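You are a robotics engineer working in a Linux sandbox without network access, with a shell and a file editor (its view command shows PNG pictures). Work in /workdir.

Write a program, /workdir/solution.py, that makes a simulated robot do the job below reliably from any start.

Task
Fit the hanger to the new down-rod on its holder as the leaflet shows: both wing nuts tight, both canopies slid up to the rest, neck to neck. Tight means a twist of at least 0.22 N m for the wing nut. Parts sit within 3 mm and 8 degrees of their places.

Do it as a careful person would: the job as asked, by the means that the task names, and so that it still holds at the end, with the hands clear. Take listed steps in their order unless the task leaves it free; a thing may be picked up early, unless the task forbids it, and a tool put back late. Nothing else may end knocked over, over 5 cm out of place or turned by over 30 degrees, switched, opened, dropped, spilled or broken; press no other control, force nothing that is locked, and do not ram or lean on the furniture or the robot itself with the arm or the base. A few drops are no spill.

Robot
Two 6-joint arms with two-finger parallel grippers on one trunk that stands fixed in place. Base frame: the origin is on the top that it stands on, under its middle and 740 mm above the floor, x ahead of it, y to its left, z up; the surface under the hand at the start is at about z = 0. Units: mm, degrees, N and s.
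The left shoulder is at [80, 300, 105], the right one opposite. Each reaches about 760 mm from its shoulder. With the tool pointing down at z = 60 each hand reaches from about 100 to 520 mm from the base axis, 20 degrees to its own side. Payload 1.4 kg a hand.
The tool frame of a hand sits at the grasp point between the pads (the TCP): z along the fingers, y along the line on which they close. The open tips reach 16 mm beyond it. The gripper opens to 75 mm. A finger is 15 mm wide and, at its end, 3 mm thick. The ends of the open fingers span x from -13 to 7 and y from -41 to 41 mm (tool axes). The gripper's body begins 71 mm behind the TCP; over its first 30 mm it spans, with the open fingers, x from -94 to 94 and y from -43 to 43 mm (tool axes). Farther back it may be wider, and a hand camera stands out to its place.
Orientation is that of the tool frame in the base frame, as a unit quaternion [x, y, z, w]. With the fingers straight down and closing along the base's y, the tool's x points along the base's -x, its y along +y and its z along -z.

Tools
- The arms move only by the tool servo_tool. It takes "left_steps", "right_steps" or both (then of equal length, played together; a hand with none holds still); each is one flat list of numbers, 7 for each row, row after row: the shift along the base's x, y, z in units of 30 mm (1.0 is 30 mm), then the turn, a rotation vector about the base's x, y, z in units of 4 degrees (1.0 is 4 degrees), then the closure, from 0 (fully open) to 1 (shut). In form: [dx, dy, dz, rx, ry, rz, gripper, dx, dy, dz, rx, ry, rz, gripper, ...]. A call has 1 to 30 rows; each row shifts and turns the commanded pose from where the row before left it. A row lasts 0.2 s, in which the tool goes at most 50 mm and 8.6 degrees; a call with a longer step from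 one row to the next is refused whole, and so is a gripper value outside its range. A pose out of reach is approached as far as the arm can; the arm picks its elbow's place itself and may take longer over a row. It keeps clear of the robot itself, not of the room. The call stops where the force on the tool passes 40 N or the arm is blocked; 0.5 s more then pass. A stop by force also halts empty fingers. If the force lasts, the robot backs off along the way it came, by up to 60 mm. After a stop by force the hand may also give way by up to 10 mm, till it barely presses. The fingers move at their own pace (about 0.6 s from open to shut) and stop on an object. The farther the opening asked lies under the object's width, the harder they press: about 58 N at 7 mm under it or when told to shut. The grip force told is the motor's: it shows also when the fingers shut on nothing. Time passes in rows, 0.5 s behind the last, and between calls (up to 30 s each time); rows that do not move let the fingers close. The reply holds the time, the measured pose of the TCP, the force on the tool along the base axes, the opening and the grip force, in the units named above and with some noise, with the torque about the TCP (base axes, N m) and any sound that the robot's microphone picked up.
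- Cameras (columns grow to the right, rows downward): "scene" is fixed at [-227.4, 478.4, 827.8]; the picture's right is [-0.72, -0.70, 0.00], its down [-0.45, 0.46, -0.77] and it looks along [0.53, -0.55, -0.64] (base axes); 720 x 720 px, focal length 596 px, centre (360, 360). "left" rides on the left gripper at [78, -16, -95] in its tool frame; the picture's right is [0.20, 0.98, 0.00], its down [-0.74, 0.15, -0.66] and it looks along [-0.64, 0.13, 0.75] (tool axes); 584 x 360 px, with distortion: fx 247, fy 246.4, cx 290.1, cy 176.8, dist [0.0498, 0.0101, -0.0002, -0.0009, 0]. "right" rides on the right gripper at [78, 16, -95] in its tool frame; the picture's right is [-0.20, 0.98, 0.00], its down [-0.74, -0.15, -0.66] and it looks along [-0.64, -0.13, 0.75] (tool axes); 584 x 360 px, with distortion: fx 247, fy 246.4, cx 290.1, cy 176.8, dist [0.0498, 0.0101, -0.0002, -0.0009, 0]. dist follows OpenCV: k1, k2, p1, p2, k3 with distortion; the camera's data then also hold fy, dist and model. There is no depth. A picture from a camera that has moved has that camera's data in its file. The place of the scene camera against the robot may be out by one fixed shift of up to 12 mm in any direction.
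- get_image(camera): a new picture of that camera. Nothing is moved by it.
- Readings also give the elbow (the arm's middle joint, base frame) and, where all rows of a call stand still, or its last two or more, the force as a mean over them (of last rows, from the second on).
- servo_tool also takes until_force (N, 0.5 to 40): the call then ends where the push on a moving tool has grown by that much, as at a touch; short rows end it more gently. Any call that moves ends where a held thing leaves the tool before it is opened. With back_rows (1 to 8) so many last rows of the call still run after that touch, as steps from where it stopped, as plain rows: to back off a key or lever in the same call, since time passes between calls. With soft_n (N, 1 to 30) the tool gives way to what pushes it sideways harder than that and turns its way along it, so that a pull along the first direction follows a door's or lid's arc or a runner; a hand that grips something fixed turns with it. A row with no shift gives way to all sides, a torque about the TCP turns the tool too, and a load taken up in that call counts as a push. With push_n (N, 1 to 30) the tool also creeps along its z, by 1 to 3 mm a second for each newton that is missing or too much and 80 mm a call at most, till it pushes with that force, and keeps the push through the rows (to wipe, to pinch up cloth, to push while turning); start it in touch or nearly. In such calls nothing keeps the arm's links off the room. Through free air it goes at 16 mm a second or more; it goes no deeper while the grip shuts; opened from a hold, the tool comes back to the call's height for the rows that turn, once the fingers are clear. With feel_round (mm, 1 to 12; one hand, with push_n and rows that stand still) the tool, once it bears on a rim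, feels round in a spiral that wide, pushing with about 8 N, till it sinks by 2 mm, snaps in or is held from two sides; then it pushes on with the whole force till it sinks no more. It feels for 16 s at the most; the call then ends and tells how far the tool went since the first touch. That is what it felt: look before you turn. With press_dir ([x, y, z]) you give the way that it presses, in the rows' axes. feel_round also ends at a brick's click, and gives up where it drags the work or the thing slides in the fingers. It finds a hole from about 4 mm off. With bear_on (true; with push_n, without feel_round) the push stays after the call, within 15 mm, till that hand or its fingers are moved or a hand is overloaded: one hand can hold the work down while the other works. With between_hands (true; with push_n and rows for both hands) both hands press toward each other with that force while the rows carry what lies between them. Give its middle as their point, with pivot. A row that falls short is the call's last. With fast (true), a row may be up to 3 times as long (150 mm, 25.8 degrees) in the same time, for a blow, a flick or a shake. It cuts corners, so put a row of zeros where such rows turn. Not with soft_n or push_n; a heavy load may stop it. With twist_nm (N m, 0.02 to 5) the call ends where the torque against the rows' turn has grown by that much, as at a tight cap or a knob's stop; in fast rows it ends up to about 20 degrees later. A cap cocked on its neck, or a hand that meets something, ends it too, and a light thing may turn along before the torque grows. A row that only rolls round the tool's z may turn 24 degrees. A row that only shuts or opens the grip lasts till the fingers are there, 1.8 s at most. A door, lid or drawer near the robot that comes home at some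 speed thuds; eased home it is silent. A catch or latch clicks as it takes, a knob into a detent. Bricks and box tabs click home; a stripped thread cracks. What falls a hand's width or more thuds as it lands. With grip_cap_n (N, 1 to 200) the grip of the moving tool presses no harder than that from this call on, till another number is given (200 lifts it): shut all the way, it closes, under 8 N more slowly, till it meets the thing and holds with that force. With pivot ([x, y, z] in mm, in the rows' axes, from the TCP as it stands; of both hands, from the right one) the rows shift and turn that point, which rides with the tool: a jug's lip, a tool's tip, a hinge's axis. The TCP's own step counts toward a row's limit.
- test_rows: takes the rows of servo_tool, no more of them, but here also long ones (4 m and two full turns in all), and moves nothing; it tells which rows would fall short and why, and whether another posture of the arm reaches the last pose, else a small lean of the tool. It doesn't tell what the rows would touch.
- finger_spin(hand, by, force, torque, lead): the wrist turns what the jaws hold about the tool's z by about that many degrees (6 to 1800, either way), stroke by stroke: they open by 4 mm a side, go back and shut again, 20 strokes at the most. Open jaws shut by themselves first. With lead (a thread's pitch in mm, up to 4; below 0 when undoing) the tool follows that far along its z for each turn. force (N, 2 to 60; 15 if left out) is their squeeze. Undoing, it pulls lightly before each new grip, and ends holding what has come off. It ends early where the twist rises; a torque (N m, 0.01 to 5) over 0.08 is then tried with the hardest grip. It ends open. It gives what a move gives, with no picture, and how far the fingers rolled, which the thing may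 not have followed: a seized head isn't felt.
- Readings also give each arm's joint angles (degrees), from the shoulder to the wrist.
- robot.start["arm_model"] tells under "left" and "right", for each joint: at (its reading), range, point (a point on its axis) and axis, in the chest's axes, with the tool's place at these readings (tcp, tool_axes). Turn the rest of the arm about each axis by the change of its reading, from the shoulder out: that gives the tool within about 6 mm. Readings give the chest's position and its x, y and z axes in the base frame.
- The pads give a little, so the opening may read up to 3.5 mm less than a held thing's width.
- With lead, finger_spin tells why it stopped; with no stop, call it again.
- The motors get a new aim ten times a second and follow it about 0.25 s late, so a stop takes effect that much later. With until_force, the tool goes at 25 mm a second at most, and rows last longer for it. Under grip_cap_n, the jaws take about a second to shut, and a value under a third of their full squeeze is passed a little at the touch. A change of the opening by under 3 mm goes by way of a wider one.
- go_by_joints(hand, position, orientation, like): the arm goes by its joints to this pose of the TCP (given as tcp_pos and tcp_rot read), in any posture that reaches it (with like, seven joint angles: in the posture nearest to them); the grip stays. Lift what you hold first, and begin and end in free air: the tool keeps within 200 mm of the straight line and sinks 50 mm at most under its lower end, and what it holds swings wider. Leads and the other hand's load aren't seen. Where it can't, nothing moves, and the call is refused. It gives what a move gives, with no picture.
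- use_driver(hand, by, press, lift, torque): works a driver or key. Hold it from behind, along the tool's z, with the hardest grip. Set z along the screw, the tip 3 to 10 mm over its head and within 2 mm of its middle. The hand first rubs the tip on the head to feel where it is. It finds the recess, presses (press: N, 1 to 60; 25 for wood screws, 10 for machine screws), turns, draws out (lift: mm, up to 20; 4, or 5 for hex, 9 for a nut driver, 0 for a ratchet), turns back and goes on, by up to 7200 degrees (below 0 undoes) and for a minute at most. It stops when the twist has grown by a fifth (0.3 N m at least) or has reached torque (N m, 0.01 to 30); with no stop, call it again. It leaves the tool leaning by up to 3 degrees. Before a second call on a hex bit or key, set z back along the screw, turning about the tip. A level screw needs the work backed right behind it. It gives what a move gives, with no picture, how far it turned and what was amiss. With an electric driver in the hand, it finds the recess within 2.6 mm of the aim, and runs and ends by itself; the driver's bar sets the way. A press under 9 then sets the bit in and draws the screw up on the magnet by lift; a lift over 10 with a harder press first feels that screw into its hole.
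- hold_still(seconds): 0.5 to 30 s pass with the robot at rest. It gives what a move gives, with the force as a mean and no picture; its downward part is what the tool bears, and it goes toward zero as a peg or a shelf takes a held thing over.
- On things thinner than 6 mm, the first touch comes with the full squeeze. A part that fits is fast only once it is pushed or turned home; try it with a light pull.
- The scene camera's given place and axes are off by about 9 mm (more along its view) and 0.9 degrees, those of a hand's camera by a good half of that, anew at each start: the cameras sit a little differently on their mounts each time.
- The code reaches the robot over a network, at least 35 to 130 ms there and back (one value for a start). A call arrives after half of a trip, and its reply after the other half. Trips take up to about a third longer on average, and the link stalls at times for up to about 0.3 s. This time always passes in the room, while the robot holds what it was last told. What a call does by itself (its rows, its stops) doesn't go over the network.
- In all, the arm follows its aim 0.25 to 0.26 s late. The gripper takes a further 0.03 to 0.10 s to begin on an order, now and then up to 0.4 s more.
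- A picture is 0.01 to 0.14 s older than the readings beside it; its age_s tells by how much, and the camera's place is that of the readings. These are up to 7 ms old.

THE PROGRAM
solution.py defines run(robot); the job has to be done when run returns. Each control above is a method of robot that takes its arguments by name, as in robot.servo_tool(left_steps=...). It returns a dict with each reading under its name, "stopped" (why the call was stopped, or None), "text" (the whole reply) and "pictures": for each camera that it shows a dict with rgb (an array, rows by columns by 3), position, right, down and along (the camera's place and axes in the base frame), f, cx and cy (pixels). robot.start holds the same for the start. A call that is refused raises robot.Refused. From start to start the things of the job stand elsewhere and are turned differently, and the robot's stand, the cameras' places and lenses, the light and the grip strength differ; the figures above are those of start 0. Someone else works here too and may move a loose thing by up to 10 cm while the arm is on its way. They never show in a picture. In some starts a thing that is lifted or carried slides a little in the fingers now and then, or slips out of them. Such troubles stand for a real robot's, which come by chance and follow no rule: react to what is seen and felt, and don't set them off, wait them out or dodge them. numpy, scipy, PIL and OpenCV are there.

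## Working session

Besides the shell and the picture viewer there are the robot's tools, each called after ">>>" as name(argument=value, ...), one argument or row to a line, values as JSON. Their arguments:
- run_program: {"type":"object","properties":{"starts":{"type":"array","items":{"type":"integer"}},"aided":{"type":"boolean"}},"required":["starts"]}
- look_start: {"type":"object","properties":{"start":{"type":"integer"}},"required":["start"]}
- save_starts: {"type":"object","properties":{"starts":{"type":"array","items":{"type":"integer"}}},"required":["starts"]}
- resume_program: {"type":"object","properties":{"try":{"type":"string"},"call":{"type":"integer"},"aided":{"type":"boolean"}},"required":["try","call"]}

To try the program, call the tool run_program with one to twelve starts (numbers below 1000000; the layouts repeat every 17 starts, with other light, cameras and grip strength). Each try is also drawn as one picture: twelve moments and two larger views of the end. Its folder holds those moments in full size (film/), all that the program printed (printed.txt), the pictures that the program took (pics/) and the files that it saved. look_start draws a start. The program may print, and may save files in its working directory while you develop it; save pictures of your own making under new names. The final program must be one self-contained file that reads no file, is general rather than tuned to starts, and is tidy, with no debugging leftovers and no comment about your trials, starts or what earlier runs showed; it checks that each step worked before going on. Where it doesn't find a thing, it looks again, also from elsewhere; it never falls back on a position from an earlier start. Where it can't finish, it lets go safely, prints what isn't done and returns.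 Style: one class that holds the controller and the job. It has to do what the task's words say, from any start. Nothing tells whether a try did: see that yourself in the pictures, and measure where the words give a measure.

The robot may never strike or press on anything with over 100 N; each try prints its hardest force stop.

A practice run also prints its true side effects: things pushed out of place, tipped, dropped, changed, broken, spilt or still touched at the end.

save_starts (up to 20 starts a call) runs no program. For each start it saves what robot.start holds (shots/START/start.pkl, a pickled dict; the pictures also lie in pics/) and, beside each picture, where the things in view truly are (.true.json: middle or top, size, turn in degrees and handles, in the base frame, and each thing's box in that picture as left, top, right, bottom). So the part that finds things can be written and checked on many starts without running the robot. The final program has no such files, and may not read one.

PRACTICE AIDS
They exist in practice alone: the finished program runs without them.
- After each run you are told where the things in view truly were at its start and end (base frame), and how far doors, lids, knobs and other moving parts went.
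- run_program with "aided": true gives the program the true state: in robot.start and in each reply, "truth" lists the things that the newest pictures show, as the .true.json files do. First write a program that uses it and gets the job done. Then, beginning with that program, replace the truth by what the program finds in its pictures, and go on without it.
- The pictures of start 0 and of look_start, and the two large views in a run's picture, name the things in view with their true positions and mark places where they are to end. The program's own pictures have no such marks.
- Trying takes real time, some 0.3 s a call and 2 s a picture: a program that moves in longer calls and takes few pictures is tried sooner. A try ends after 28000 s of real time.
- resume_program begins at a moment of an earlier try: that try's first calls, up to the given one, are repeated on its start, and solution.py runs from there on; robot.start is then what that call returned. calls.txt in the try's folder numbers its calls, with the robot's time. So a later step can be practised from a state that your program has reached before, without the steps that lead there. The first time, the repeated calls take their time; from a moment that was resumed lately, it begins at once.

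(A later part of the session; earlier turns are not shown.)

```bash
cd /workdir; cat src/d_planning.py
```

```text
# --------------------------------------------------------------------------
# Clearance and paths
# --------------------------------------------------------------------------

UPPER_ARM = block(-40, 40, -50, 50, -40, 300)


def carried(frames, balls):
    """The middles of balls that ride with frames: (frames, balls, 3)."""
    return balls[:, :3] @ frames[:, :3, :3].transpose(0, 2, 1) + frames[:, None, :3, 3]


def gaps_to(solids, points, radii, beyond=60.0):
    """For each set of balls its least distance to the solids, up to beyond."""
    gaps = np.full(len(points), beyond)
    middles = points.mean(1)
    spans = (np.linalg.norm(points - middles[:, None], axis=2) + radii).max(1)
    near = distances(solids, middles) < spans + beyond
    for solid, sets in zip(solids[:, None], near):
        if sets.any():
            found = distances(solid, points[sets].reshape(-1, 3)).reshape(-1, len(radii))
            gaps[sets] = np.minimum(gaps[sets], (found - radii).min(1))
    return gaps


def clearance(root, joints, balls, solids, spare=0.0):
    """The least gap of the arm and the tool's balls to the solids and the table; all but the fingertips keep spare."""
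    frames = link_frames(root, np.atleast_2d(joints))
    low = balls[:, 2] > -30
    arm = np.concatenate([carried(frames[:, link], link_balls) for link, link_balls in LINK_BALLS], 1)
    groups = [(carried(frames[:, 6], balls[part]), balls[part, 3]) for part in (low, ~low)]
    groups.append((arm, np.concatenate([link_balls[:, 3] for _, link_balls in LINK_BALLS])))
    gaps = [np.minimum(gaps_to(solids, points, radii), (points[..., 2] - radii).min(1))
            for points, radii in groups]
    upper_arm = np.linalg.inv(frames[:, 1]) @ frames[:, 6]
    own = gaps_to(UPPER_ARM, carried(upper_arm, balls[~low]), balls[~low, 3])
    return np.minimum(gaps[0], np.min([*gaps[1:], own], 0) - spare)


def arm_solids(frames):
    return np.concatenate([moved(UPPER_ARM, frames[1]), block(-100, 35, -50, 50, -40, 285, frames[2]),
                           block(-80, 45, -60, 60, -40, 110, frames[3]), block(-100, 105, -65, 65, -200, TIP, frames[6])])


def through(postures, step=2.5):
    """Postures in small steps along straight lines in joint space."""
    path = [np.array(postures[:1])]
    for start, end in zip(postures, postures[1:]):
        count = int(np.abs((end - start) * [1, 1, 1, 0.6, 0.6, 0.35]).max() / step) + 1
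        path.append(np.linspace(start, end, count + 1)[1:])
    return np.concatenate(path)


def way_out(root, joints, balls, solids):
    """The posture a short straight way off along which the gap to everything grows most."""
    shifts = unit(lattice((-1, 0, 1), (-1, 0, 1), (0.1, 0.5, 2)))[:, None] * np.array([[8], [20], [40], [60]])
    postures = joints_for(root, all_shifted(np.tile(tool_at(root, joints), (*shifts.shape[:2], 1, 1)), shifts))
    gaps = clearance(root, postures.reshape(-1, 6), balls, solids).reshape(shifts.shape[:2])
    return postures[(gaps @ [4, 3, 2, 1] + 20 * np.minimum(joint_margin(postures).min(1), 3)).argmax(), -1]


def free_path(root, start, goal, balls, solids, wanted, offsets):
    """A path in joint space that keeps the wanted gap, or near its ends the gap that these have; else None.

    The joints' limits lie off their nominal places by the offsets.
    """
    ends = np.minimum(clearance(root, [start, goal], balls, solids) - 1, wanted)
    chance, exits = np.random.default_rng(0), []
    for attempt in range(200):
        if attempt == 7:
            exits = [way_out(root, joints, balls, solids) for joints in (start, goal)]
        first, last = exits or (start, goal)
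        if attempt < 14:
            lift = np.array([0, -4.0 * (attempt % 7), 0, 0, 0, 0])
            vias = [first + lift, last + lift]
        else:
            spread = np.array([8, 14, 14, 16, 10, 15]) * (0.5 + attempt / 130)
            vias = [first + share * (last - first) + chance.normal([0, -20, 8, 0, 0, 0], spread)
                    for share in np.sort(chance.uniform(-0.2, 1.2, 2)).clip(0, 1)]
            if attempt % 2:
                first, last = [start, goal] + chance.normal([0, -4, 1, 0, 0, 0], [1.5, 2, 2, 2, 0, 0], (2, 6))
        vias = np.clip([first, *vias, last], JOINT_LOW + offsets + 2, JOINT_HIGH + offsets - 2)
        path = through([start, *vias, goal] if attempt else [start, goal])
        places = tool_at(root, path)[:, :3, 3]
        need = np.minimum(ends[:, None] + 0.2 * np.linalg.norm(places - places[[0, -1], None], axis=2), wanted).min(0)
        need -= np.abs(need) * 0.6 * min(1, attempt // 20 / 5)
        if all((clearance(root, path[k::4], balls, solids) >= need[k::4]).all() for k in (2, 0, 1, 3) if k < len(path)):
            return path
    return None


def between(start, end, count):
    """Poses along the straight line from start, which is left out, to end."""
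    step = difference(end, start)
    return np.array([nudged(start, step * (k + 1) / count) for k in range(count)])


# --------------------------------------------------------------------------
# Grasps
# --------------------------------------------------------------------------


def grasps_of(kind, frame):
    """Tool poses that pinch the part where it lies, and the width of each."""
    if kind.holds:
        tools, widths = frame @ np.array([hold for hold, _ in kind.holds]), np.array([width for _, width in kind.holds])
        return tools[tools[:, 2, 2] < -0.2], widths[tools[:, 2, 2] < -0.2]
    pinches = kind.pinches[np.abs(kind.pinches[:, 3:6] @ frame[2, :3]) < 0.72]
    points, closing = apply(frame, pinches[:, :3]), pinches[:, 3:6] @ frame[:3, :3].T
    down = unit(closing * closing[:, 2:] - Z)
    tools = np.tile(np.eye(4), (len(TILTS), len(pinches), 1, 1))
    for tool, tilt in zip(tools, TILTS):
        tool[:, :3, :3] = np.stack([np.cross(closing, down), closing, down], -1) @ turn(Y, -tilt)
        pads = {depth: pad_point(tilt, depth) for depth in set(pinches[:, 7])}
        tool[:, :3, 3] = points - np.einsum("nij,nj->ni", tool[:, :3, :3], [pads[depth] for depth in pinches[:, 7]])
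    return tools.reshape(-1, 4, 4), np.tile(pinches[:, 6], len(TILTS))


def awkward_grasps(kind, frame, chance, count=40000):
    """Tool poses in any attitude whose pads cover two opposite points of the part, at the cost of being askew.

    Each comes with a lead: the direction in the tool's frame along which the hand moves in.
    """
    pinches = kind.all_pinches[chance.integers(len(kind.all_pinches), size=count)]
    across = pinches[:, 3:6] @ frame[:3, :3].T
    closing = unit(across + chance.normal(0, 0.25, (count, 3)) * chance.uniform(size=(count, 1)) ** 0.5)
    aside = unit(np.cross(closing, chance.normal(-Z, 0.6, (count, 3))))
    tools = np.tile(np.eye(4), (count, 1, 1))
    tools[:, :3, :3] = np.stack([aside, closing, np.cross(aside, closing)], -1)
    pads = chance.uniform([-8, 0, 6], [3.5, 0, 14.5], (count, 3))
    tools[:, :3, 3] = apply(frame, pinches[:, :3]) - np.einsum("nij,nj->ni", tools[:, :3, :3], pads)
    half = np.einsum("ni,nij->nj", across, tools[:, :3, :3]) * pinches[:, 6:7] / 2
    x, _, z = np.array([pads - half, pads + half]).transpose(2, 0, 1)
    cover = np.min([TIP - z, FINGER[-1, 1] - x, 0.7 * (x - np.interp(z, FINGER[:, 0], FINGER[:, 2]))], (0, 1))
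    skew = np.degrees(np.arccos((across * closing).sum(1).clip(-1, 1)))
    swing = np.radians(chance.choice([0, 0, -20, 20, -40, 40], count))
    leads = np.c_[np.sin(swing), np.zeros(count), np.cos(swing)]
    keep = (cover > 1.5) & (skew < 27) & ((tools[:, 2, :3] * leads).sum(1) < -0.3)
    costs = (skew / 14) ** 2 + np.maximum(4 - cover, 0) / 1.5 + swing ** 2 + pinches[:, :3] ** 2 @ [1e-3, 1e-3, 0]
    return Record(tools=tools[keep], widths=pinches[keep, 6], leads=leads[keep], costs=costs[keep])


def all_shifted(frames, shifts):
    frames = np.array(frames)
    frames[..., :3, 3] += shifts
    return frames


def backed(tools, distance, leads=Z):
    """Tool poses drawn back along the fingers, or along another direction of their own."""
    return all_shifted(tools, -distance * np.einsum("...ij,...j->...i", tools[..., :3, :3], leads))


def visits(tools, away=None, leads=Z):
    """The stages through which a hand comes to these poses and leaves them, each with the gap wanted there."""
    lifted = all_shifted(tools, 2.5 * Z)
    last = backed(tools, 25, leads) if away is None else all_shifted(tools, away)
    return [(lifted, 2.5), (backed(lifted, 10, leads), 8), (backed(tools, 40, leads), 15), (last, 10)]


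def cheapest(plans):
    return min(filter(None, plans), key=lambda plan: plan.cost, default=None)


def fits_between(kind, frame, tool, opening, lead, solids):
    """Whether the open fingers pass the part on their way in, and the part passes the solids on its way out."""
    surface = apply(frame, kind.surface)
    steps = np.array([backed(tool, distance, lead) for distance in (0, 6, 14, 25)])
    return (gaps_to_surface(surface, steps, gripper_balls("left", opening)).min() > 2
            and slides_freely(surface, steps[:, :3, 3] - tool[:3, 3], solids))


def gaps_to_surface(surface, tools, balls):
    gaps = cKDTree(surface).query(carried(tools, balls), distance_upper_bound=25)[0] - balls[:, 3]
    return gaps.min(1)


def slides_freely(surface, shifts, solids):
    """Whether a part, shifted so, comes no nearer to the solids than it is, or than a hair."""
    dragged = np.concatenate([surface[::8] + shift for shift in shifts])
    return distances(solids, dragged).min() > min(distances(solids, surface[::8]).min(), 2) - 1


def shoving_poses(kind, frame, way, opening):
    """Tool poses just behind the part from which both fingertips push it along the level way."""
    surface, balls, tools = apply(frame, kind.surface), gripper_balls("left", opening)[:2 * len(FINGER_BALLS)], []
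    for side, tilt, height in lattice((-1, 1), (-30, -15, 0, 15, 30, 45), (3, 6)):
        tool = pinching(frame[:3, 3] * [1, 1, 0] + height * Z, side * np.cross(Z, way), -Z, tilt, 0)
        line = all_shifted([tool] * 40, -2.0 * np.arange(40)[:, None] * way)
        near = np.flatnonzero(gaps_to_surface(surface, line, balls) < 4)
        if height < surface[:, 2].max() - 4 and 0 < len(near) and near[-1] < 39:
            tools.append(line[near[-1] + 1])
    return np.reshape(tools, (-1, 4, 4))


def is_pinched(kind, grip, width):
    """Whether both pads still cover a part at this pose in the tool's frame."""
    x, y, z = apply(grip, kind.surface).T
    covered = (z < TIP + 1) & (z > -15) & (x < FINGER[-1, 1] + 1) & (x > np.interp(z, FINGER[:, 0], FINGER[:, 2]) - 1)
    return all((covered & (np.abs(y - side * width / 2) < 3)).any() for side in (-1, 1))
```

```bash
cd /workdir; sed -n 1,480p src/e_job.py
```

```text
# --------------------------------------------------------------------------
# The controller and the job
# --------------------------------------------------------------------------

DEAD_BAND = np.array([0.07, 0.23, 0.16, 0.42, 0.38, 0.45])
LEAST_STEP = np.array([0.02, 0.02, 0.025, 0.04, 0.05, 0.12])
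STIFFNESS = np.radians([80, 80, 80, 10, 10, 10])
BASE_PLAY = 0.12
WRIST_PLAY = np.array([0, 0, 0, 0.2, 0.2, 0])
# An arm's errors: joint offsets, give under gravity, passing slack, and its foot's shift and tilt.
OFFSETS, GIVE, SLACK, FOOT = slice(0, 6), slice(6, 12), slice(12, 18), slice(18, 23)
USUAL_ERRORS = np.r_[np.zeros(6), 0, 0.035, 0.07, 0.15, 0.2, 0, np.zeros(8), -1, 0, -0.6]
ERROR_SIZES = np.r_[1.6, 1.6, 1.8, 2.8, 2.6, 2.8, 0.001, 0.015, 0.05, 0.12, 0.15, 0.1,
                    0.11, 0.07, 0.08, 0.09, 0.09, 0.12, 9, 3, 2, 0.3, 0.4]
STAND_SIZES = np.array([14.0, 14.0, 1.0])
WATCHED = slice(-6, None)
VIEW_NOISE = spread_of(0.2, 0.2, 0.2, 0.07, 0.07, 0.07)
GRIP_DOUBT = spread_of(0.6, 0.3, 0.6, 0.8, 1.5, 1.5)
WOBBLE = spread_of(1.5, 2, 1.5, 5, 4, 5)
SLIDE = spread_of(2.5, 0.3, 2.5, 1.5, 7, 1.5)
BOLT_PLAY = np.c_[spread_of(0.25, 0.25, 0.1, 0, 0, 1), [0.3, 0, 0, 0, 0.8, 0], [0, -0.3, 0, 0.8, 0, 0]]
ROD_PLAY = np.c_[spread_of(0.3, 0.4, 0.3, 0.05, 1, 0.01), [0.8, 0, 0, 0, 0, 0.34]]
PARKED = np.array([70.0, -25, 105, 70, 0, 0])
TIGHT = 0.4
SHOVE = 32.0
UNSEEN = block(-380, 200, -740, 360, 0, 48)
UNDER_SHELF = block(88, 275, -349, 35, 0, 60)
WORKROOM = block(-45, 45, -420, 30, 0, 130)
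ROD_ROOM = block(-42, 42, -425, REST_END, 0, 100)
SPOTS = lattice(np.arange(-370, 211, 20), np.arange(-710, 331, 20), [14])
# Offsets for one try after another: along and across the line of sight, and for a bolt's head about its shank.
PECKS = np.array([[0, 0, 0], [0, 0, 0], [1, 0, 0], [-1, 0, 0], [0, 0.9, 10], [0, -0.9, -10], [0, 0, 20], [2, 0, 0],
                  [-2, 0, 0], [1, 1, -20], [-1, -1, 10], [1, -1, -10], [-1, 1, 30], [0, 0, 0]])


class Trouble(Exception):
    """A step did not work as meant."""


class Missing(Trouble):
    """A part is not where it was last seen."""


class HangerFitter:
    """All poses are kept in the bench's frame; only readings and aims are in the robot's base frame."""

    def __init__(self, robot):
        self.robot = robot
        self.errors = np.r_[np.zeros(3), USUAL_ERRORS, USUAL_ERRORS, np.zeros(6)]
        self.sizes = np.r_[STAND_SIZES, ERROR_SIZES, ERROR_SIZES, np.zeros(6)]
        self.watched = None
        self.doubt = np.diag(self.sizes ** 2)
        self.arms = {}
        for k, hand in enumerate(HANDS):
            reading = self.reading_in(robot.start, hand)
            self.arms[hand] = Record(
                name=hand, index=3 + len(ERROR_SIZES) * k + np.arange(len(ERROR_SIZES)), aim=reading, closure=0.0,
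                joints=joints_for(ROOTS[hand], reading), play=0.0, expected=reading, trimming=0.3,
                load=None, parked=PARKED * [1 - 2 * k, 1, 1, 1, 1, 1],
                mount=inverse(reading) @ camera_of(robot.start["pictures"][hand]), blur=0.0,
                lens=lens_of(robot.start["pictures"][hand]))
        self.note(robot.start)
        self.things, self.fitted, self.chance = [], [None] * len(STEPS), np.random.default_rng(0)
        self.searching, self.last_seen, self.misses, self.upset, self.setbacks = True, None, [], False, 0

    @property
    def bolts(self):
        return self.fitted[:2]

    @property
    def rod(self):
        return self.fitted[4]

    def is_fitted(self, thing):
        return any(thing is other for other in self.fitted)

    # ---- where the arms truly are ----

    @staticmethod
    def reading_in(reply, hand):
        return pose(reply[hand + "_tcp_pos"], Rotation.from_quat(reply[hand + "_tcp_rot"]).as_matrix())

    def note(self, reply):
        self.reply = reply
        for hand, arm in self.arms.items():
            self.note_pose(arm, self.reading_in(reply, hand))
            arm.width = reply[hand + "_gripper_width"]
            arm.force = np.array(reply[hand + "_contact_force"])

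    def note_pose(self, arm, reading):
        """Take a new reading; what was known of the joints' slack fades as they move."""
        joints = joints_for(ROOTS[arm.name], reading)
        keep = np.ones(len(self.errors))
        keep[arm.index[SLACK]] = np.exp(-np.abs(joints - arm.joints).max() / 25 - np.abs(joints - arm.joints) / 8)
        self.errors *= keep
        self.doubt = self.doubt * np.outer(keep, keep) + np.diag((1 - keep ** 2) * self.sizes ** 2)
        arm.play = np.clip(arm.play + joints[0] - arm.joints[0], -BASE_PLAY, BASE_PLAY)
        arm.joints, arm.reading = joints, reading

    def root(self, arm, errors=None):
        errors = self.errors if errors is None else errors
        foot = errors[arm.index[FOOT]]
        stand = pose((*errors[:2], 0), turn(Z, errors[2]))
        return stand @ ROOTS[arm.name] @ pose(foot[:3], turn([*foot[3:], 0]))

    def joint_errors(self, arm, joints, errors=None):
        own = (self.errors if errors is None else errors)[arm.index]
        torques = gravity_torques(joints)
        return own[OFFSETS] + own[GIVE] * torques + own[SLACK] + WRIST_PLAY * np.tanh(torques / 0.15)

    def posture(self, arm, errors=None):
        return arm.joints + self.joint_errors(arm, arm.joints, errors) - arm.play * np.eye(6)[0]

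    def tool(self, arm, errors=None):
        return tool_at(self.root(arm, errors), self.posture(arm, errors))

    def picture(self, arm):
        rgb = self.robot.get_image(camera=arm.name)["pictures"][arm.name]["rgb"]
        view = Record(rgb=sharpened(rgb, arm.blur), plain=rgb, lens=arm.lens, camera=arm.mount, fields={},
                      width=arm.width, arm=arm)
        view.hidden = gripper_mask(view, np.eye(4), arm.width)
        return view

    def find_mount(self, arm, views):
        """Where the camera sits on the gripper and how it blurs, from the fingers in views at several openings."""
        def rim(line):
            return (line.materials[:, 0] != line.materials[:, 1]) & (line.points[:, 2] > -45)

        def tips(view):
            line = outline(view, finger_mesh(view.width), np.eye(4))
            return subset(line, rim(line) & (line.points[:, 2] > -25))

        shifts, scores = lattice(*[np.arange(-15, 15.1, 1.5)] * 3), 0
        for view in views:
            view.camera = arm.mount
            line = tips(view)
            scores = scores + edge_scores(view, line.points - shifts[:, None], line.normals, 3).sum(1)
        centre = pose(arm.mount[:3, 3])
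        found = fit(views, [placed(finger_mesh(view.width), inverse(centre)) for view in views], centre,
                    spread_of(4, 4, 4, 0.3, 0.3, 0.3), (5, 3, 2, 2), keep=lambda line: rim(
                        Record(materials=line.materials, points=apply(centre, line.points))),
                    errors=np.r_[-shifts[scores.argmax()] / 4, 0, 0, 0])
        arm.mount = centre @ inverse(found.frame) @ arm.mount
        for view in views:
            view.camera = arm.mount
        arm.blur = np.median(np.concatenate([[0.5], *[blurs_along(view, tips(view)) for view in views]]))
        self.say("mount", arm.name, found.share, arm.blur, arm.mount[:3, 3])  #dev

    def camera_slopes(self, arm, point):
        """How a point that rides with the camera moves and turns with each of the errors."""
        tool, slopes = self.tool(arm), np.zeros((6, len(self.errors)))
        rider = inverse(tool) @ pose(point)
        for k in (0, 1, 2, *arm.index):
            errors = self.errors.copy()
            errors[k] += 0.01
            slopes[:, k] = difference(self.tool(arm, errors) @ rider, tool @ rider) / 0.01
        return slopes

    def unsureness(self, arm):
        """How far the tool may be from where it is thought to be."""
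        slopes = self.camera_slopes(arm, self.tool(arm)[:3, 3])[:3]
        return min(1.5 * np.sqrt(np.linalg.eigvalsh(slopes @ self.doubt @ slopes.T)[-1]), 35.0)

    def absorb(self, found, slopes, spread, doubt):
        """Update the errors from a fit within the spread, whose pose depends on them by the slopes."""
        gain = doubt @ np.linalg.solve(spread, slopes).T
        self.errors = self.errors + gain @ found.errors
        self.doubt = doubt - gain @ (np.eye(6) - found.doubt) @ gain.T
        if self.watched:
            self.watched.frame = nudged(self.watched.frame, self.errors[WATCHED])
            self.watched.spread = root_of(self.doubt[WATCHED, WATCHED])
        self.errors[WATCHED] = 0

    def place_camera(self, arm, view):
        """Set the view's camera from the readings, and improve it and the arm's errors from the bench's edges."""
        camera = view.camera = self.tool(arm) @ arm.mount
        centre = pose(camera[:3, 3])
        slopes = -self.camera_slopes(arm, camera[:3, 3])
        mesh, around = placed(BENCH_MESH, inverse(centre)), self.scenery(bench=False)
        more = np.zeros(len(self.errors))
        more[arm.index] = 0.3 * ERROR_SIZES
        best = None
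        for doubt in (self.doubt, self.doubt + np.diag(more ** 2)):
            spread = root_of(slopes @ doubt @ slopes.T + VIEW_NOISE ** 2)
            found = fit_bench(view, mesh, centre, spread, around)
            needed = max(np.interp(found.loose, (1.5, 5), (0.45, 0.6)), best[0].share + 0.1 if best else 0)
            if found.share > needed and found.support > np.interp(found.loose, (1.5, 8), (20, 110)):
                best = found, slopes, spread, doubt
            if found.loose > 8 or found.share > 0.58 or found.total < 200:
                break
        view.anchored = best is not None
        view.found = best[0] if best else found  #dev
        if best:
            self.absorb(*best)
            view.camera = nudged(camera, -best[2] @ best[0].errors)
        view.tool = view.camera @ inverse(arm.mount)
        view.fields.clear()
        return view

    def scenery(self, without=(), bench=True):
        meshes = [placed(thing.kind.mesh, thing.frame) for thing in self.things
                  if not any(thing is skipped for skipped in without)] + [BENCH_MESH] * bench
        return joined(*meshes) if meshes else None

    def look(self, arm):
        view = self.picture(arm)
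        self.carry_along(arm, self.tool(arm))
        self.place_camera(arm, view)
        self.carry_along(arm, view.tool)
        return view

    @staticmethod
    def carry_along(arm, tool):
        if arm.load:
            arm.load.thing.frame = tool @ arm.load.grip

    def calibrate(self):
        """Find the cameras' true mounts from pictures of the fingers at several openings."""
        views = {hand: [] for hand in HANDS}
        for closure in (0.0, 0.5, 0.8, 1.0):
            rows = [0.0] * 6 + [closure]
            self.note(self.robot.servo_tool(left_steps=rows * 3, right_steps=rows * 3))
            for hand, arm in self.arms.items():
                arm.closure = closure
                views[hand].append(self.picture(arm))
                views[hand][-1].hidden = None
        for hand, arm in self.arms.items():
            self.find_mount(arm, views[hand])

    # ---- moving ----

    def send(self, arm, aims, still=0, **options):
        """Play a row for each aim, then rows that stand still. False where the robot stopped short."""
        rows, last = [], arm.aim
        for aim in aims:
            step = difference(aim, last)
            count = int(max(np.linalg.norm(step[:3]) / 48, np.linalg.norm(step[3:]) / 8.4)) + 1
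            rows += [np.r_[step[:3] / 30 / count, step[3:] / 4 / count, arm.closure]] * count
            last = aim
        rows += [np.r_[np.zeros(6), arm.closure]] * still
        for first in range(0, len(rows), 30):
            steps = {arm.name + "_steps": np.concatenate(rows[first:first + 30]).tolist()}
            try:
                self.note(self.robot.servo_tool(**steps, **options))
            except self.robot.Refused as refusal:
                arm.aim, arm.trimming = arm.reading, 0.6
                raise Trouble(f"a move was refused: {refusal}") from refusal
            if self.reply["stopped"] or "out of reach" in self.reply["text"]:
                arm.aim, arm.trimming = arm.reading, 0.6
                return False
        arm.aim = last
        return True

    def follow(self, arm, postures, still=0, **options):
        """Go through true postures, each joint's aim leading by what friction and the load's weight hold it back."""
        wanted = postures - self.joint_errors(arm, postures)
        wanted = postures - self.joint_errors(arm, wanted)
        aims, last, play, way = [], arm.joints - arm.play * np.eye(6)[0], arm.play, np.zeros(6)
        for joints in wanted:
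            moving = np.abs(joints - last) > LEAST_STEP
            way, last = np.where(moving, np.sign(joints - last), way), np.where(moving, joints, last)
            play = way[0] * BASE_PLAY if way[0] else play
            aims.append(joints + way * DEAD_BAND + play * np.eye(6)[0])
        if arm.load:
            aims -= gravity_torques(postures, [(6, arm.load.thing.kind.mass, arm.load.grip[:3, 3])]) / STIFFNESS
        arm.expected = tool_at(ROOTS[arm.name], wanted[-1] + play * np.eye(6)[0])
        arm.way = way  #dev
        return self.send(arm, tool_at(ROOTS[arm.name], np.clip(aims, JOINT_LOW + 0.5, JOINT_HIGH - 0.5)), still, **options)

    def trim(self, arm):
        """At rest in free air: rows are relative, so take a share of the miss as an error in the aim kept track of."""
        miss = difference(arm.reading, arm.expected)
        arm.aim = nudged(arm.aim, arm.trimming * np.clip(miss, -4, 4))
        arm.trimming = max(arm.trimming / (1 + arm.trimming), 0.18)

    def other(self, arm):
        return self.arms[HANDS[arm.name == "left"]]

    def stand(self):
        return pose((*self.errors[:2], 0), turn(Z, self.errors[2]))

    def obstacles(self, arm, without=(), planning=False):
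        """All that this arm must keep off; when planning, the other arm counts as parked."""
        other = self.other(arm)
        loads = [held.load.thing for held in self.arms.values() if held.load]
        things = [moved(thing.kind.solids, thing.frame) for thing in self.things
                  if not any(thing is skipped for skipped in (*without, *loads))]
        links = link_frames(self.root(other), other.parked if planning else self.posture(other))
        return np.concatenate([BENCH_SOLIDS, moved(ROBOT_SOLIDS, self.stand()), arm_solids(links), *things]
                              + [UNSEEN] * self.searching)

    def balls(self, arm):
        balls = gripper_balls(arm.name, arm.width)
        if arm.load:
            own = arm.load.thing.kind.balls
            balls = np.r_[balls, np.c_[apply(arm.load.grip, own[:, :3]), own[:, 3]]]
        return balls

    def travel(self, arm, goal):
        """Go to a tool pose through free air, the slower the nearer anything is, and come to rest there."""
        root, balls, solids = self.root(arm), self.balls(arm), self.obstacles(arm)
        path = free_path(root, self.posture(arm), joints_for(root, goal), balls, solids, 22 + self.unsureness(arm),
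                         self.joint_errors(arm, arm.joints))
        if path is None:
            raise Trouble("no free way")
        tools = tool_at(root, path)
        lengths = np.linalg.norm(np.diff(carried(tools, balls), axis=0), axis=2).max(1)
        turns = np.linalg.norm(turn_of(tools[1:, :3, :3] @ tools[:-1, :3, :3].transpose(0, 2, 1)), axis=1)
        speeds = np.clip(8 + 1.2 * clearance(root, path, balls, solids), 10, 45)
        times = np.r_[0, np.cumsum(np.maximum(lengths / speeds[1:], turns / 7.5))]
        ramp = np.linspace(0, 1, int(times[-1]) + 4)[1:]
        ramp = np.cumsum(np.minimum(np.minimum(ramp, ramp[::-1]) * len(ramp) / 3, 1))
        postures = np.stack([np.interp(ramp / ramp[-1] * times[-1], times, column) for column in path.T], 1)
        if not self.follow(arm, postures, 3):
            raise Trouble("the arm was stopped on its way")
        self.trim(arm)

    def park(self, arm):
        if np.abs(self.posture(arm) - arm.parked).max() > 5:
            self.travel(arm, tool_at(self.root(arm), arm.parked))

    def glide(self, arm, goal, speed=6.0, still=0):
        """Go straight to a tool pose, by speed millimetres a row."""
        step = difference(goal, self.tool(arm))
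        count = int(max(np.linalg.norm(step[:3]), 2 * np.linalg.norm(step[3:])) / speed) + 1
        postures = joints_for(self.root(arm), between(self.tool(arm), goal, count))
        if not self.follow(arm, postures, still):
            raise Trouble("the hand was stopped")
        self.carry_along(arm, self.tool(arm))

    def hover(self, arm, goal, speed=6.0):
        """Go straight to a tool pose in free air and come to rest there."""
        self.glide(arm, goal, speed, still=3)
        self.trim(arm)

    def set_jaws(self, arm, opening, still=2, **options):
        arm.closure = float(np.clip(1 - opening / OPEN, 0, 1))
        self.send(arm, [], still, **options)

    def shut(self, arm, force):
        for _ in range(4):
            before = arm.width
            self.set_jaws(arm, 0, still=2, grip_cap_n=force)
            if abs(arm.width - before) < 0.5 or self.reply[arm.name + "_gripper_force"] > 0.5 * min(force, 50):
                break

    # ---- choosing poses ----

    def reach_costs(self, arm, tools):
        """The postures for tool poses, and a cost that grows as they near the joints' limits."""
        joints = joints_for(self.root(arm), tools)
        margin = joint_margin(joints - self.joint_errors(arm, arm.joints))
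        return joints, np.where(margin > 3, np.maximum(14 - margin, 0) ** 2 / 40, np.inf)

    def pose_costs(self, arm, stages, opening, solids, spare=4.0):
        """Costs for hands that pass through stages: pairs of tool poses and the gap wanted there."""
        balls = gripper_balls(arm.name, opening)
        stages = [(*self.reach_costs(arm, tools), gap) for tools, gap in stages]
        costs = np.max([cost for _, cost, _ in stages], 0)
        for joints, _, wanted in stages:
            left = np.flatnonzero(np.isfinite(costs))
            if len(left):
                unique, back = np.unique(joints[left].round(2), axis=0, return_inverse=True)
                gaps = clearance(self.root(arm), unique, balls, solids, spare)[back.ravel()]
                costs[left] += np.where(gaps > 1.2, 3 * np.maximum(1 - gaps / wanted, 0) ** 2, np.inf)
        return costs

    def can_reach(self, arm, tool, opening, thing, give):
        """Whether the hand could still stand at this pose around the thing, if need be higher or nearer by give."""
        nearer = unit((self.root(arm) - tool)[:3, 3] * [1, 1, 0])
        joints = joints_for(self.root(arm), all_shifted([tool] * 3, give * np.array([Z, 0 * Z, 0.7 * nearer])))
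        gaps = clearance(self.root(arm), joints, gripper_balls(arm.name, opening), self.obstacles(arm, [thing]))
        return ((gaps > 0.5) & (joint_margin(joints - self.joint_errors(arm, arm.joints)) > 1)).any()

    def lookouts(self, arm, points, near, far, unlike=(), steep=50, slant=0):
        """Batches of tool poses from which the camera sees one of the points, the handiest first.

        Those that look down at about the slant are preferred; those that look along a direction in unlike come last.
        """
        chance, count = self.chance, 4000
        points = np.atleast_2d(points)[chance.integers(len(np.atleast_2d(points)), size=count)]
        towards = unit(np.c_[chance.uniform(-1, 1, (count, 2)) * np.tan(np.radians(steep)), -np.ones(count)])
        rays = unit(np.c_[chance.uniform(-0.35, 0.35, count), chance.uniform(-0.45, -0.12, count), np.ones(count)])
        frames = []
        for ahead, other in ((towards, chance.normal(size=(count, 3))), (rays, X)):
            aside = unit(np.cross(ahead, other))
            frames.append(np.stack([aside, np.cross(ahead, aside), ahead], -1))
        cameras, ranges = np.tile(np.eye(4), (count, 1, 1)), chance.uniform(near, far, count)
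        cameras[:, :3, :3] = frames[0] @ frames[1].transpose(0, 2, 1)
        cameras[:, :3, 3] = points - towards * ranges[:, None]
        tools = cameras @ inverse(arm.mount)
        joints, costs = self.reach_costs(arm, tools)
        costs += self.effort(arm, joints) + (ranges - near) / 40
        costs += (6 + slant / 3) * np.abs(np.cos(np.radians(slant)) + towards[:, 2])
        for direction in unlike:
            costs += 8 * np.maximum(1 - np.degrees(np.arccos(np.clip(towards @ direction, -1, 1))) / 35, 0)
        order = np.argsort(costs)[:min(np.isfinite(costs).sum(), 600)]
        balls, solids, gap = self.balls(arm), self.obstacles(arm), 18 + self.unsureness(arm)
        for first in range(0, len(order), 50):
            batch = order[first:first + 50]
            sight = points[batch, None] - towards[batch, None] * np.linspace(12, near, 25)[:, None]
            free = gaps_to(BENCH_SOLIDS, sight, np.linspace(1, 10, 25)) > 0
            free &= clearance(self.root(arm), joints[batch], balls, solids) > gap
            if free.any():
                yield tools[batch[free]]

    def effort(self, arm, joints):
        return np.abs((joints - self.posture(arm)) * [1, 1, 1, 0.6, 0.6, 0.4]).max(-1) / 40

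    def holds_for(self, arm, thing, frame, solids):
        """The grasps of the thing lying at this frame that the arm can make: holds in its frame, widths and costs."""
        tools, widths = grasps_of(thing.kind, frame)
        costs, openings = (np.degrees(np.arccos(-tools[:, 2, 2].clip(-1, 1))) / 35) ** 2, widths + thing.kind.slack
        for opening in set(openings):
            own = openings == opening
            costs[own] += self.pose_costs(arm, visits(tools[own], 25 * Z), opening, solids)
        grasps = Record(holds=inverse(frame) @ tools, widths=widths, openings=openings, leads=np.tile(Z, (len(tools), 1)),
                        costs=costs)
        return subset(grasps, np.isfinite(costs))

    def awkward_holds_for(self, arm, thing, solids, wider, spare):
        """The same for the best few grasps in any attitude, with a wider opening and so much to spare around the hand."""
        kind, grasps = thing.kind, awkward_grasps(thing.kind, thing.frame, self.chance, 40000 if spare > 0 else 150000)
        costs = grasps.costs + self.reach_costs(arm, grasps.tools)[1]
        grasps, costs = subset(grasps, np.isfinite(costs)), costs[np.isfinite(costs)]
        costs[carried(grasps.tools, gripper_balls(arm.name, 30)[::7])[..., 2].min(1) < -2] = np.inf
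        grasps = subset(grasps, np.argsort(costs)[:min(np.isfinite(costs).sum(), 2500)])
        grasps.openings = grasps.widths + kind.slack + wider
        for opening in set(grasps.openings):
            own = grasps.openings == opening
            grasps.costs[own] += self.pose_costs(arm, visits(grasps.tools[own], leads=grasps.leads[own]), opening, solids, spare)
        best = np.argsort(grasps.costs)[:min(np.isfinite(grasps.costs).sum(), 150)]
        best = (k for k in best if fits_between(kind, thing.frame, grasps.tools[k], grasps.openings[k], grasps.leads[k], solids))
        grasps.holds = inverse(thing.frame) @ grasps.tools
        return subset(grasps, np.fromiter(islice(best, 16), int))

    def sight_costs(self, arm, marks, tools):
        """How badly the camera sees marks (poses, marks, 3) from these tool poses: aslant, or not at all."""
        cameras = tools @ arm.mount
        sights = marks - cameras[:, None, :3, 3]
        seen = in_frame(arm.lens, to_pixels(arm.lens, sights @ cameras[:, :3, :3]), 30)
        return (6 * (1 + unit(sights)[..., 2]) + 3 * ~seen).mean(1)

    def plan(self, arm, thing, grasps, target, solids):
        """The best of these grasps with which the arm takes the thing to the target, or None."""
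        kind, best = thing.kind, None
        goals = np.concatenate([frame @ kind.symmetries[:None if target.any_way_round else 1] for frame in target.frames])
        for width in set(grasps.widths):
            own = subset(grasps, grasps.widths == width)
            ends = (goals[:, None] @ own.holds).reshape(-1, 4, 4)
            stages = visits(ends, -target.way * (target.entry + target.approach))
            stages += [(turned(np.eye(4), turn(Z, -angle), target.marks[0]) @ stages[0][0], 6)
                       for angle in np.arange(target.sweep, 0, -30)]
            costs = self.pose_costs(arm, stages, width + kind.slack - 2, solids)
            if target.care:
                costs += target.care * self.sight_costs(arm, target.marks[None], ends)
            costs = costs.reshape(len(goals), -1) + own.costs
            goal, hold = np.unravel_index(costs.argmin(), costs.shape)
            if costs.min() < (best.cost if best else np.inf):
                best = Record(arm=arm, thing=thing, target=target, cost=costs.min(), hold=own.holds[hold], width=width,
                              opening=own.openings[hold], lead=own.leads[hold], goal=goals[goal], aside=np.zeros(3),
                              twist=0.0, awkward=False)
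        return best

    def shove_plan(self, thing, solids):
        """A plan to push the thing a short way over the mat, to where it lies flat and can be grasped."""
        kind, plans, downhill = thing.kind, [], thing.frame[:3, 2] * thing.frame[2, 2]
        for way in ring(circle(1, 12), 0) @ turn(Z, heading(thing.frame[:3, 0])).T:
            if not slides_freely(apply(thing.frame, kind.surface), np.linspace(0, SHOVE + 5, 6)[:, None] * way, solids["left"]):
                continue
            goal = nearest_rest(kind, shifted(thing.frame, SHOVE * way))
            cost = min(np.min(self.holds_for(arm, thing, goal, solids[hand]).costs, initial=np.inf)
                       for hand, arm in self.arms.items()) - 4 * way @ downhill
            for opening in np.array([0.7, 0.4, 0.2]) * min(kind.radius, 46) if np.isfinite(cost) else ():
                tools = shoving_poses(kind, thing.frame, way, opening)
                stages = [(all_shifted(tools, along * way + up * Z), gap)
                          for along, up, gap in ((0, 0, 4), (SHOVE / 2, 0, 4), (SHOVE, 0, 4), (0, 35, 15), (SHOVE, 35, 15))]
                for hand, arm in self.arms.items() if len(tools) else ():
                    costs = self.pose_costs(arm, stages, opening, solids[hand]) + 6 * (1 + tools[:, 2, 2]) - opening / 30
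                    plans.append(Record(arm=arm, thing=thing, target=None, cost=cost + costs.min(), opening=opening,
```

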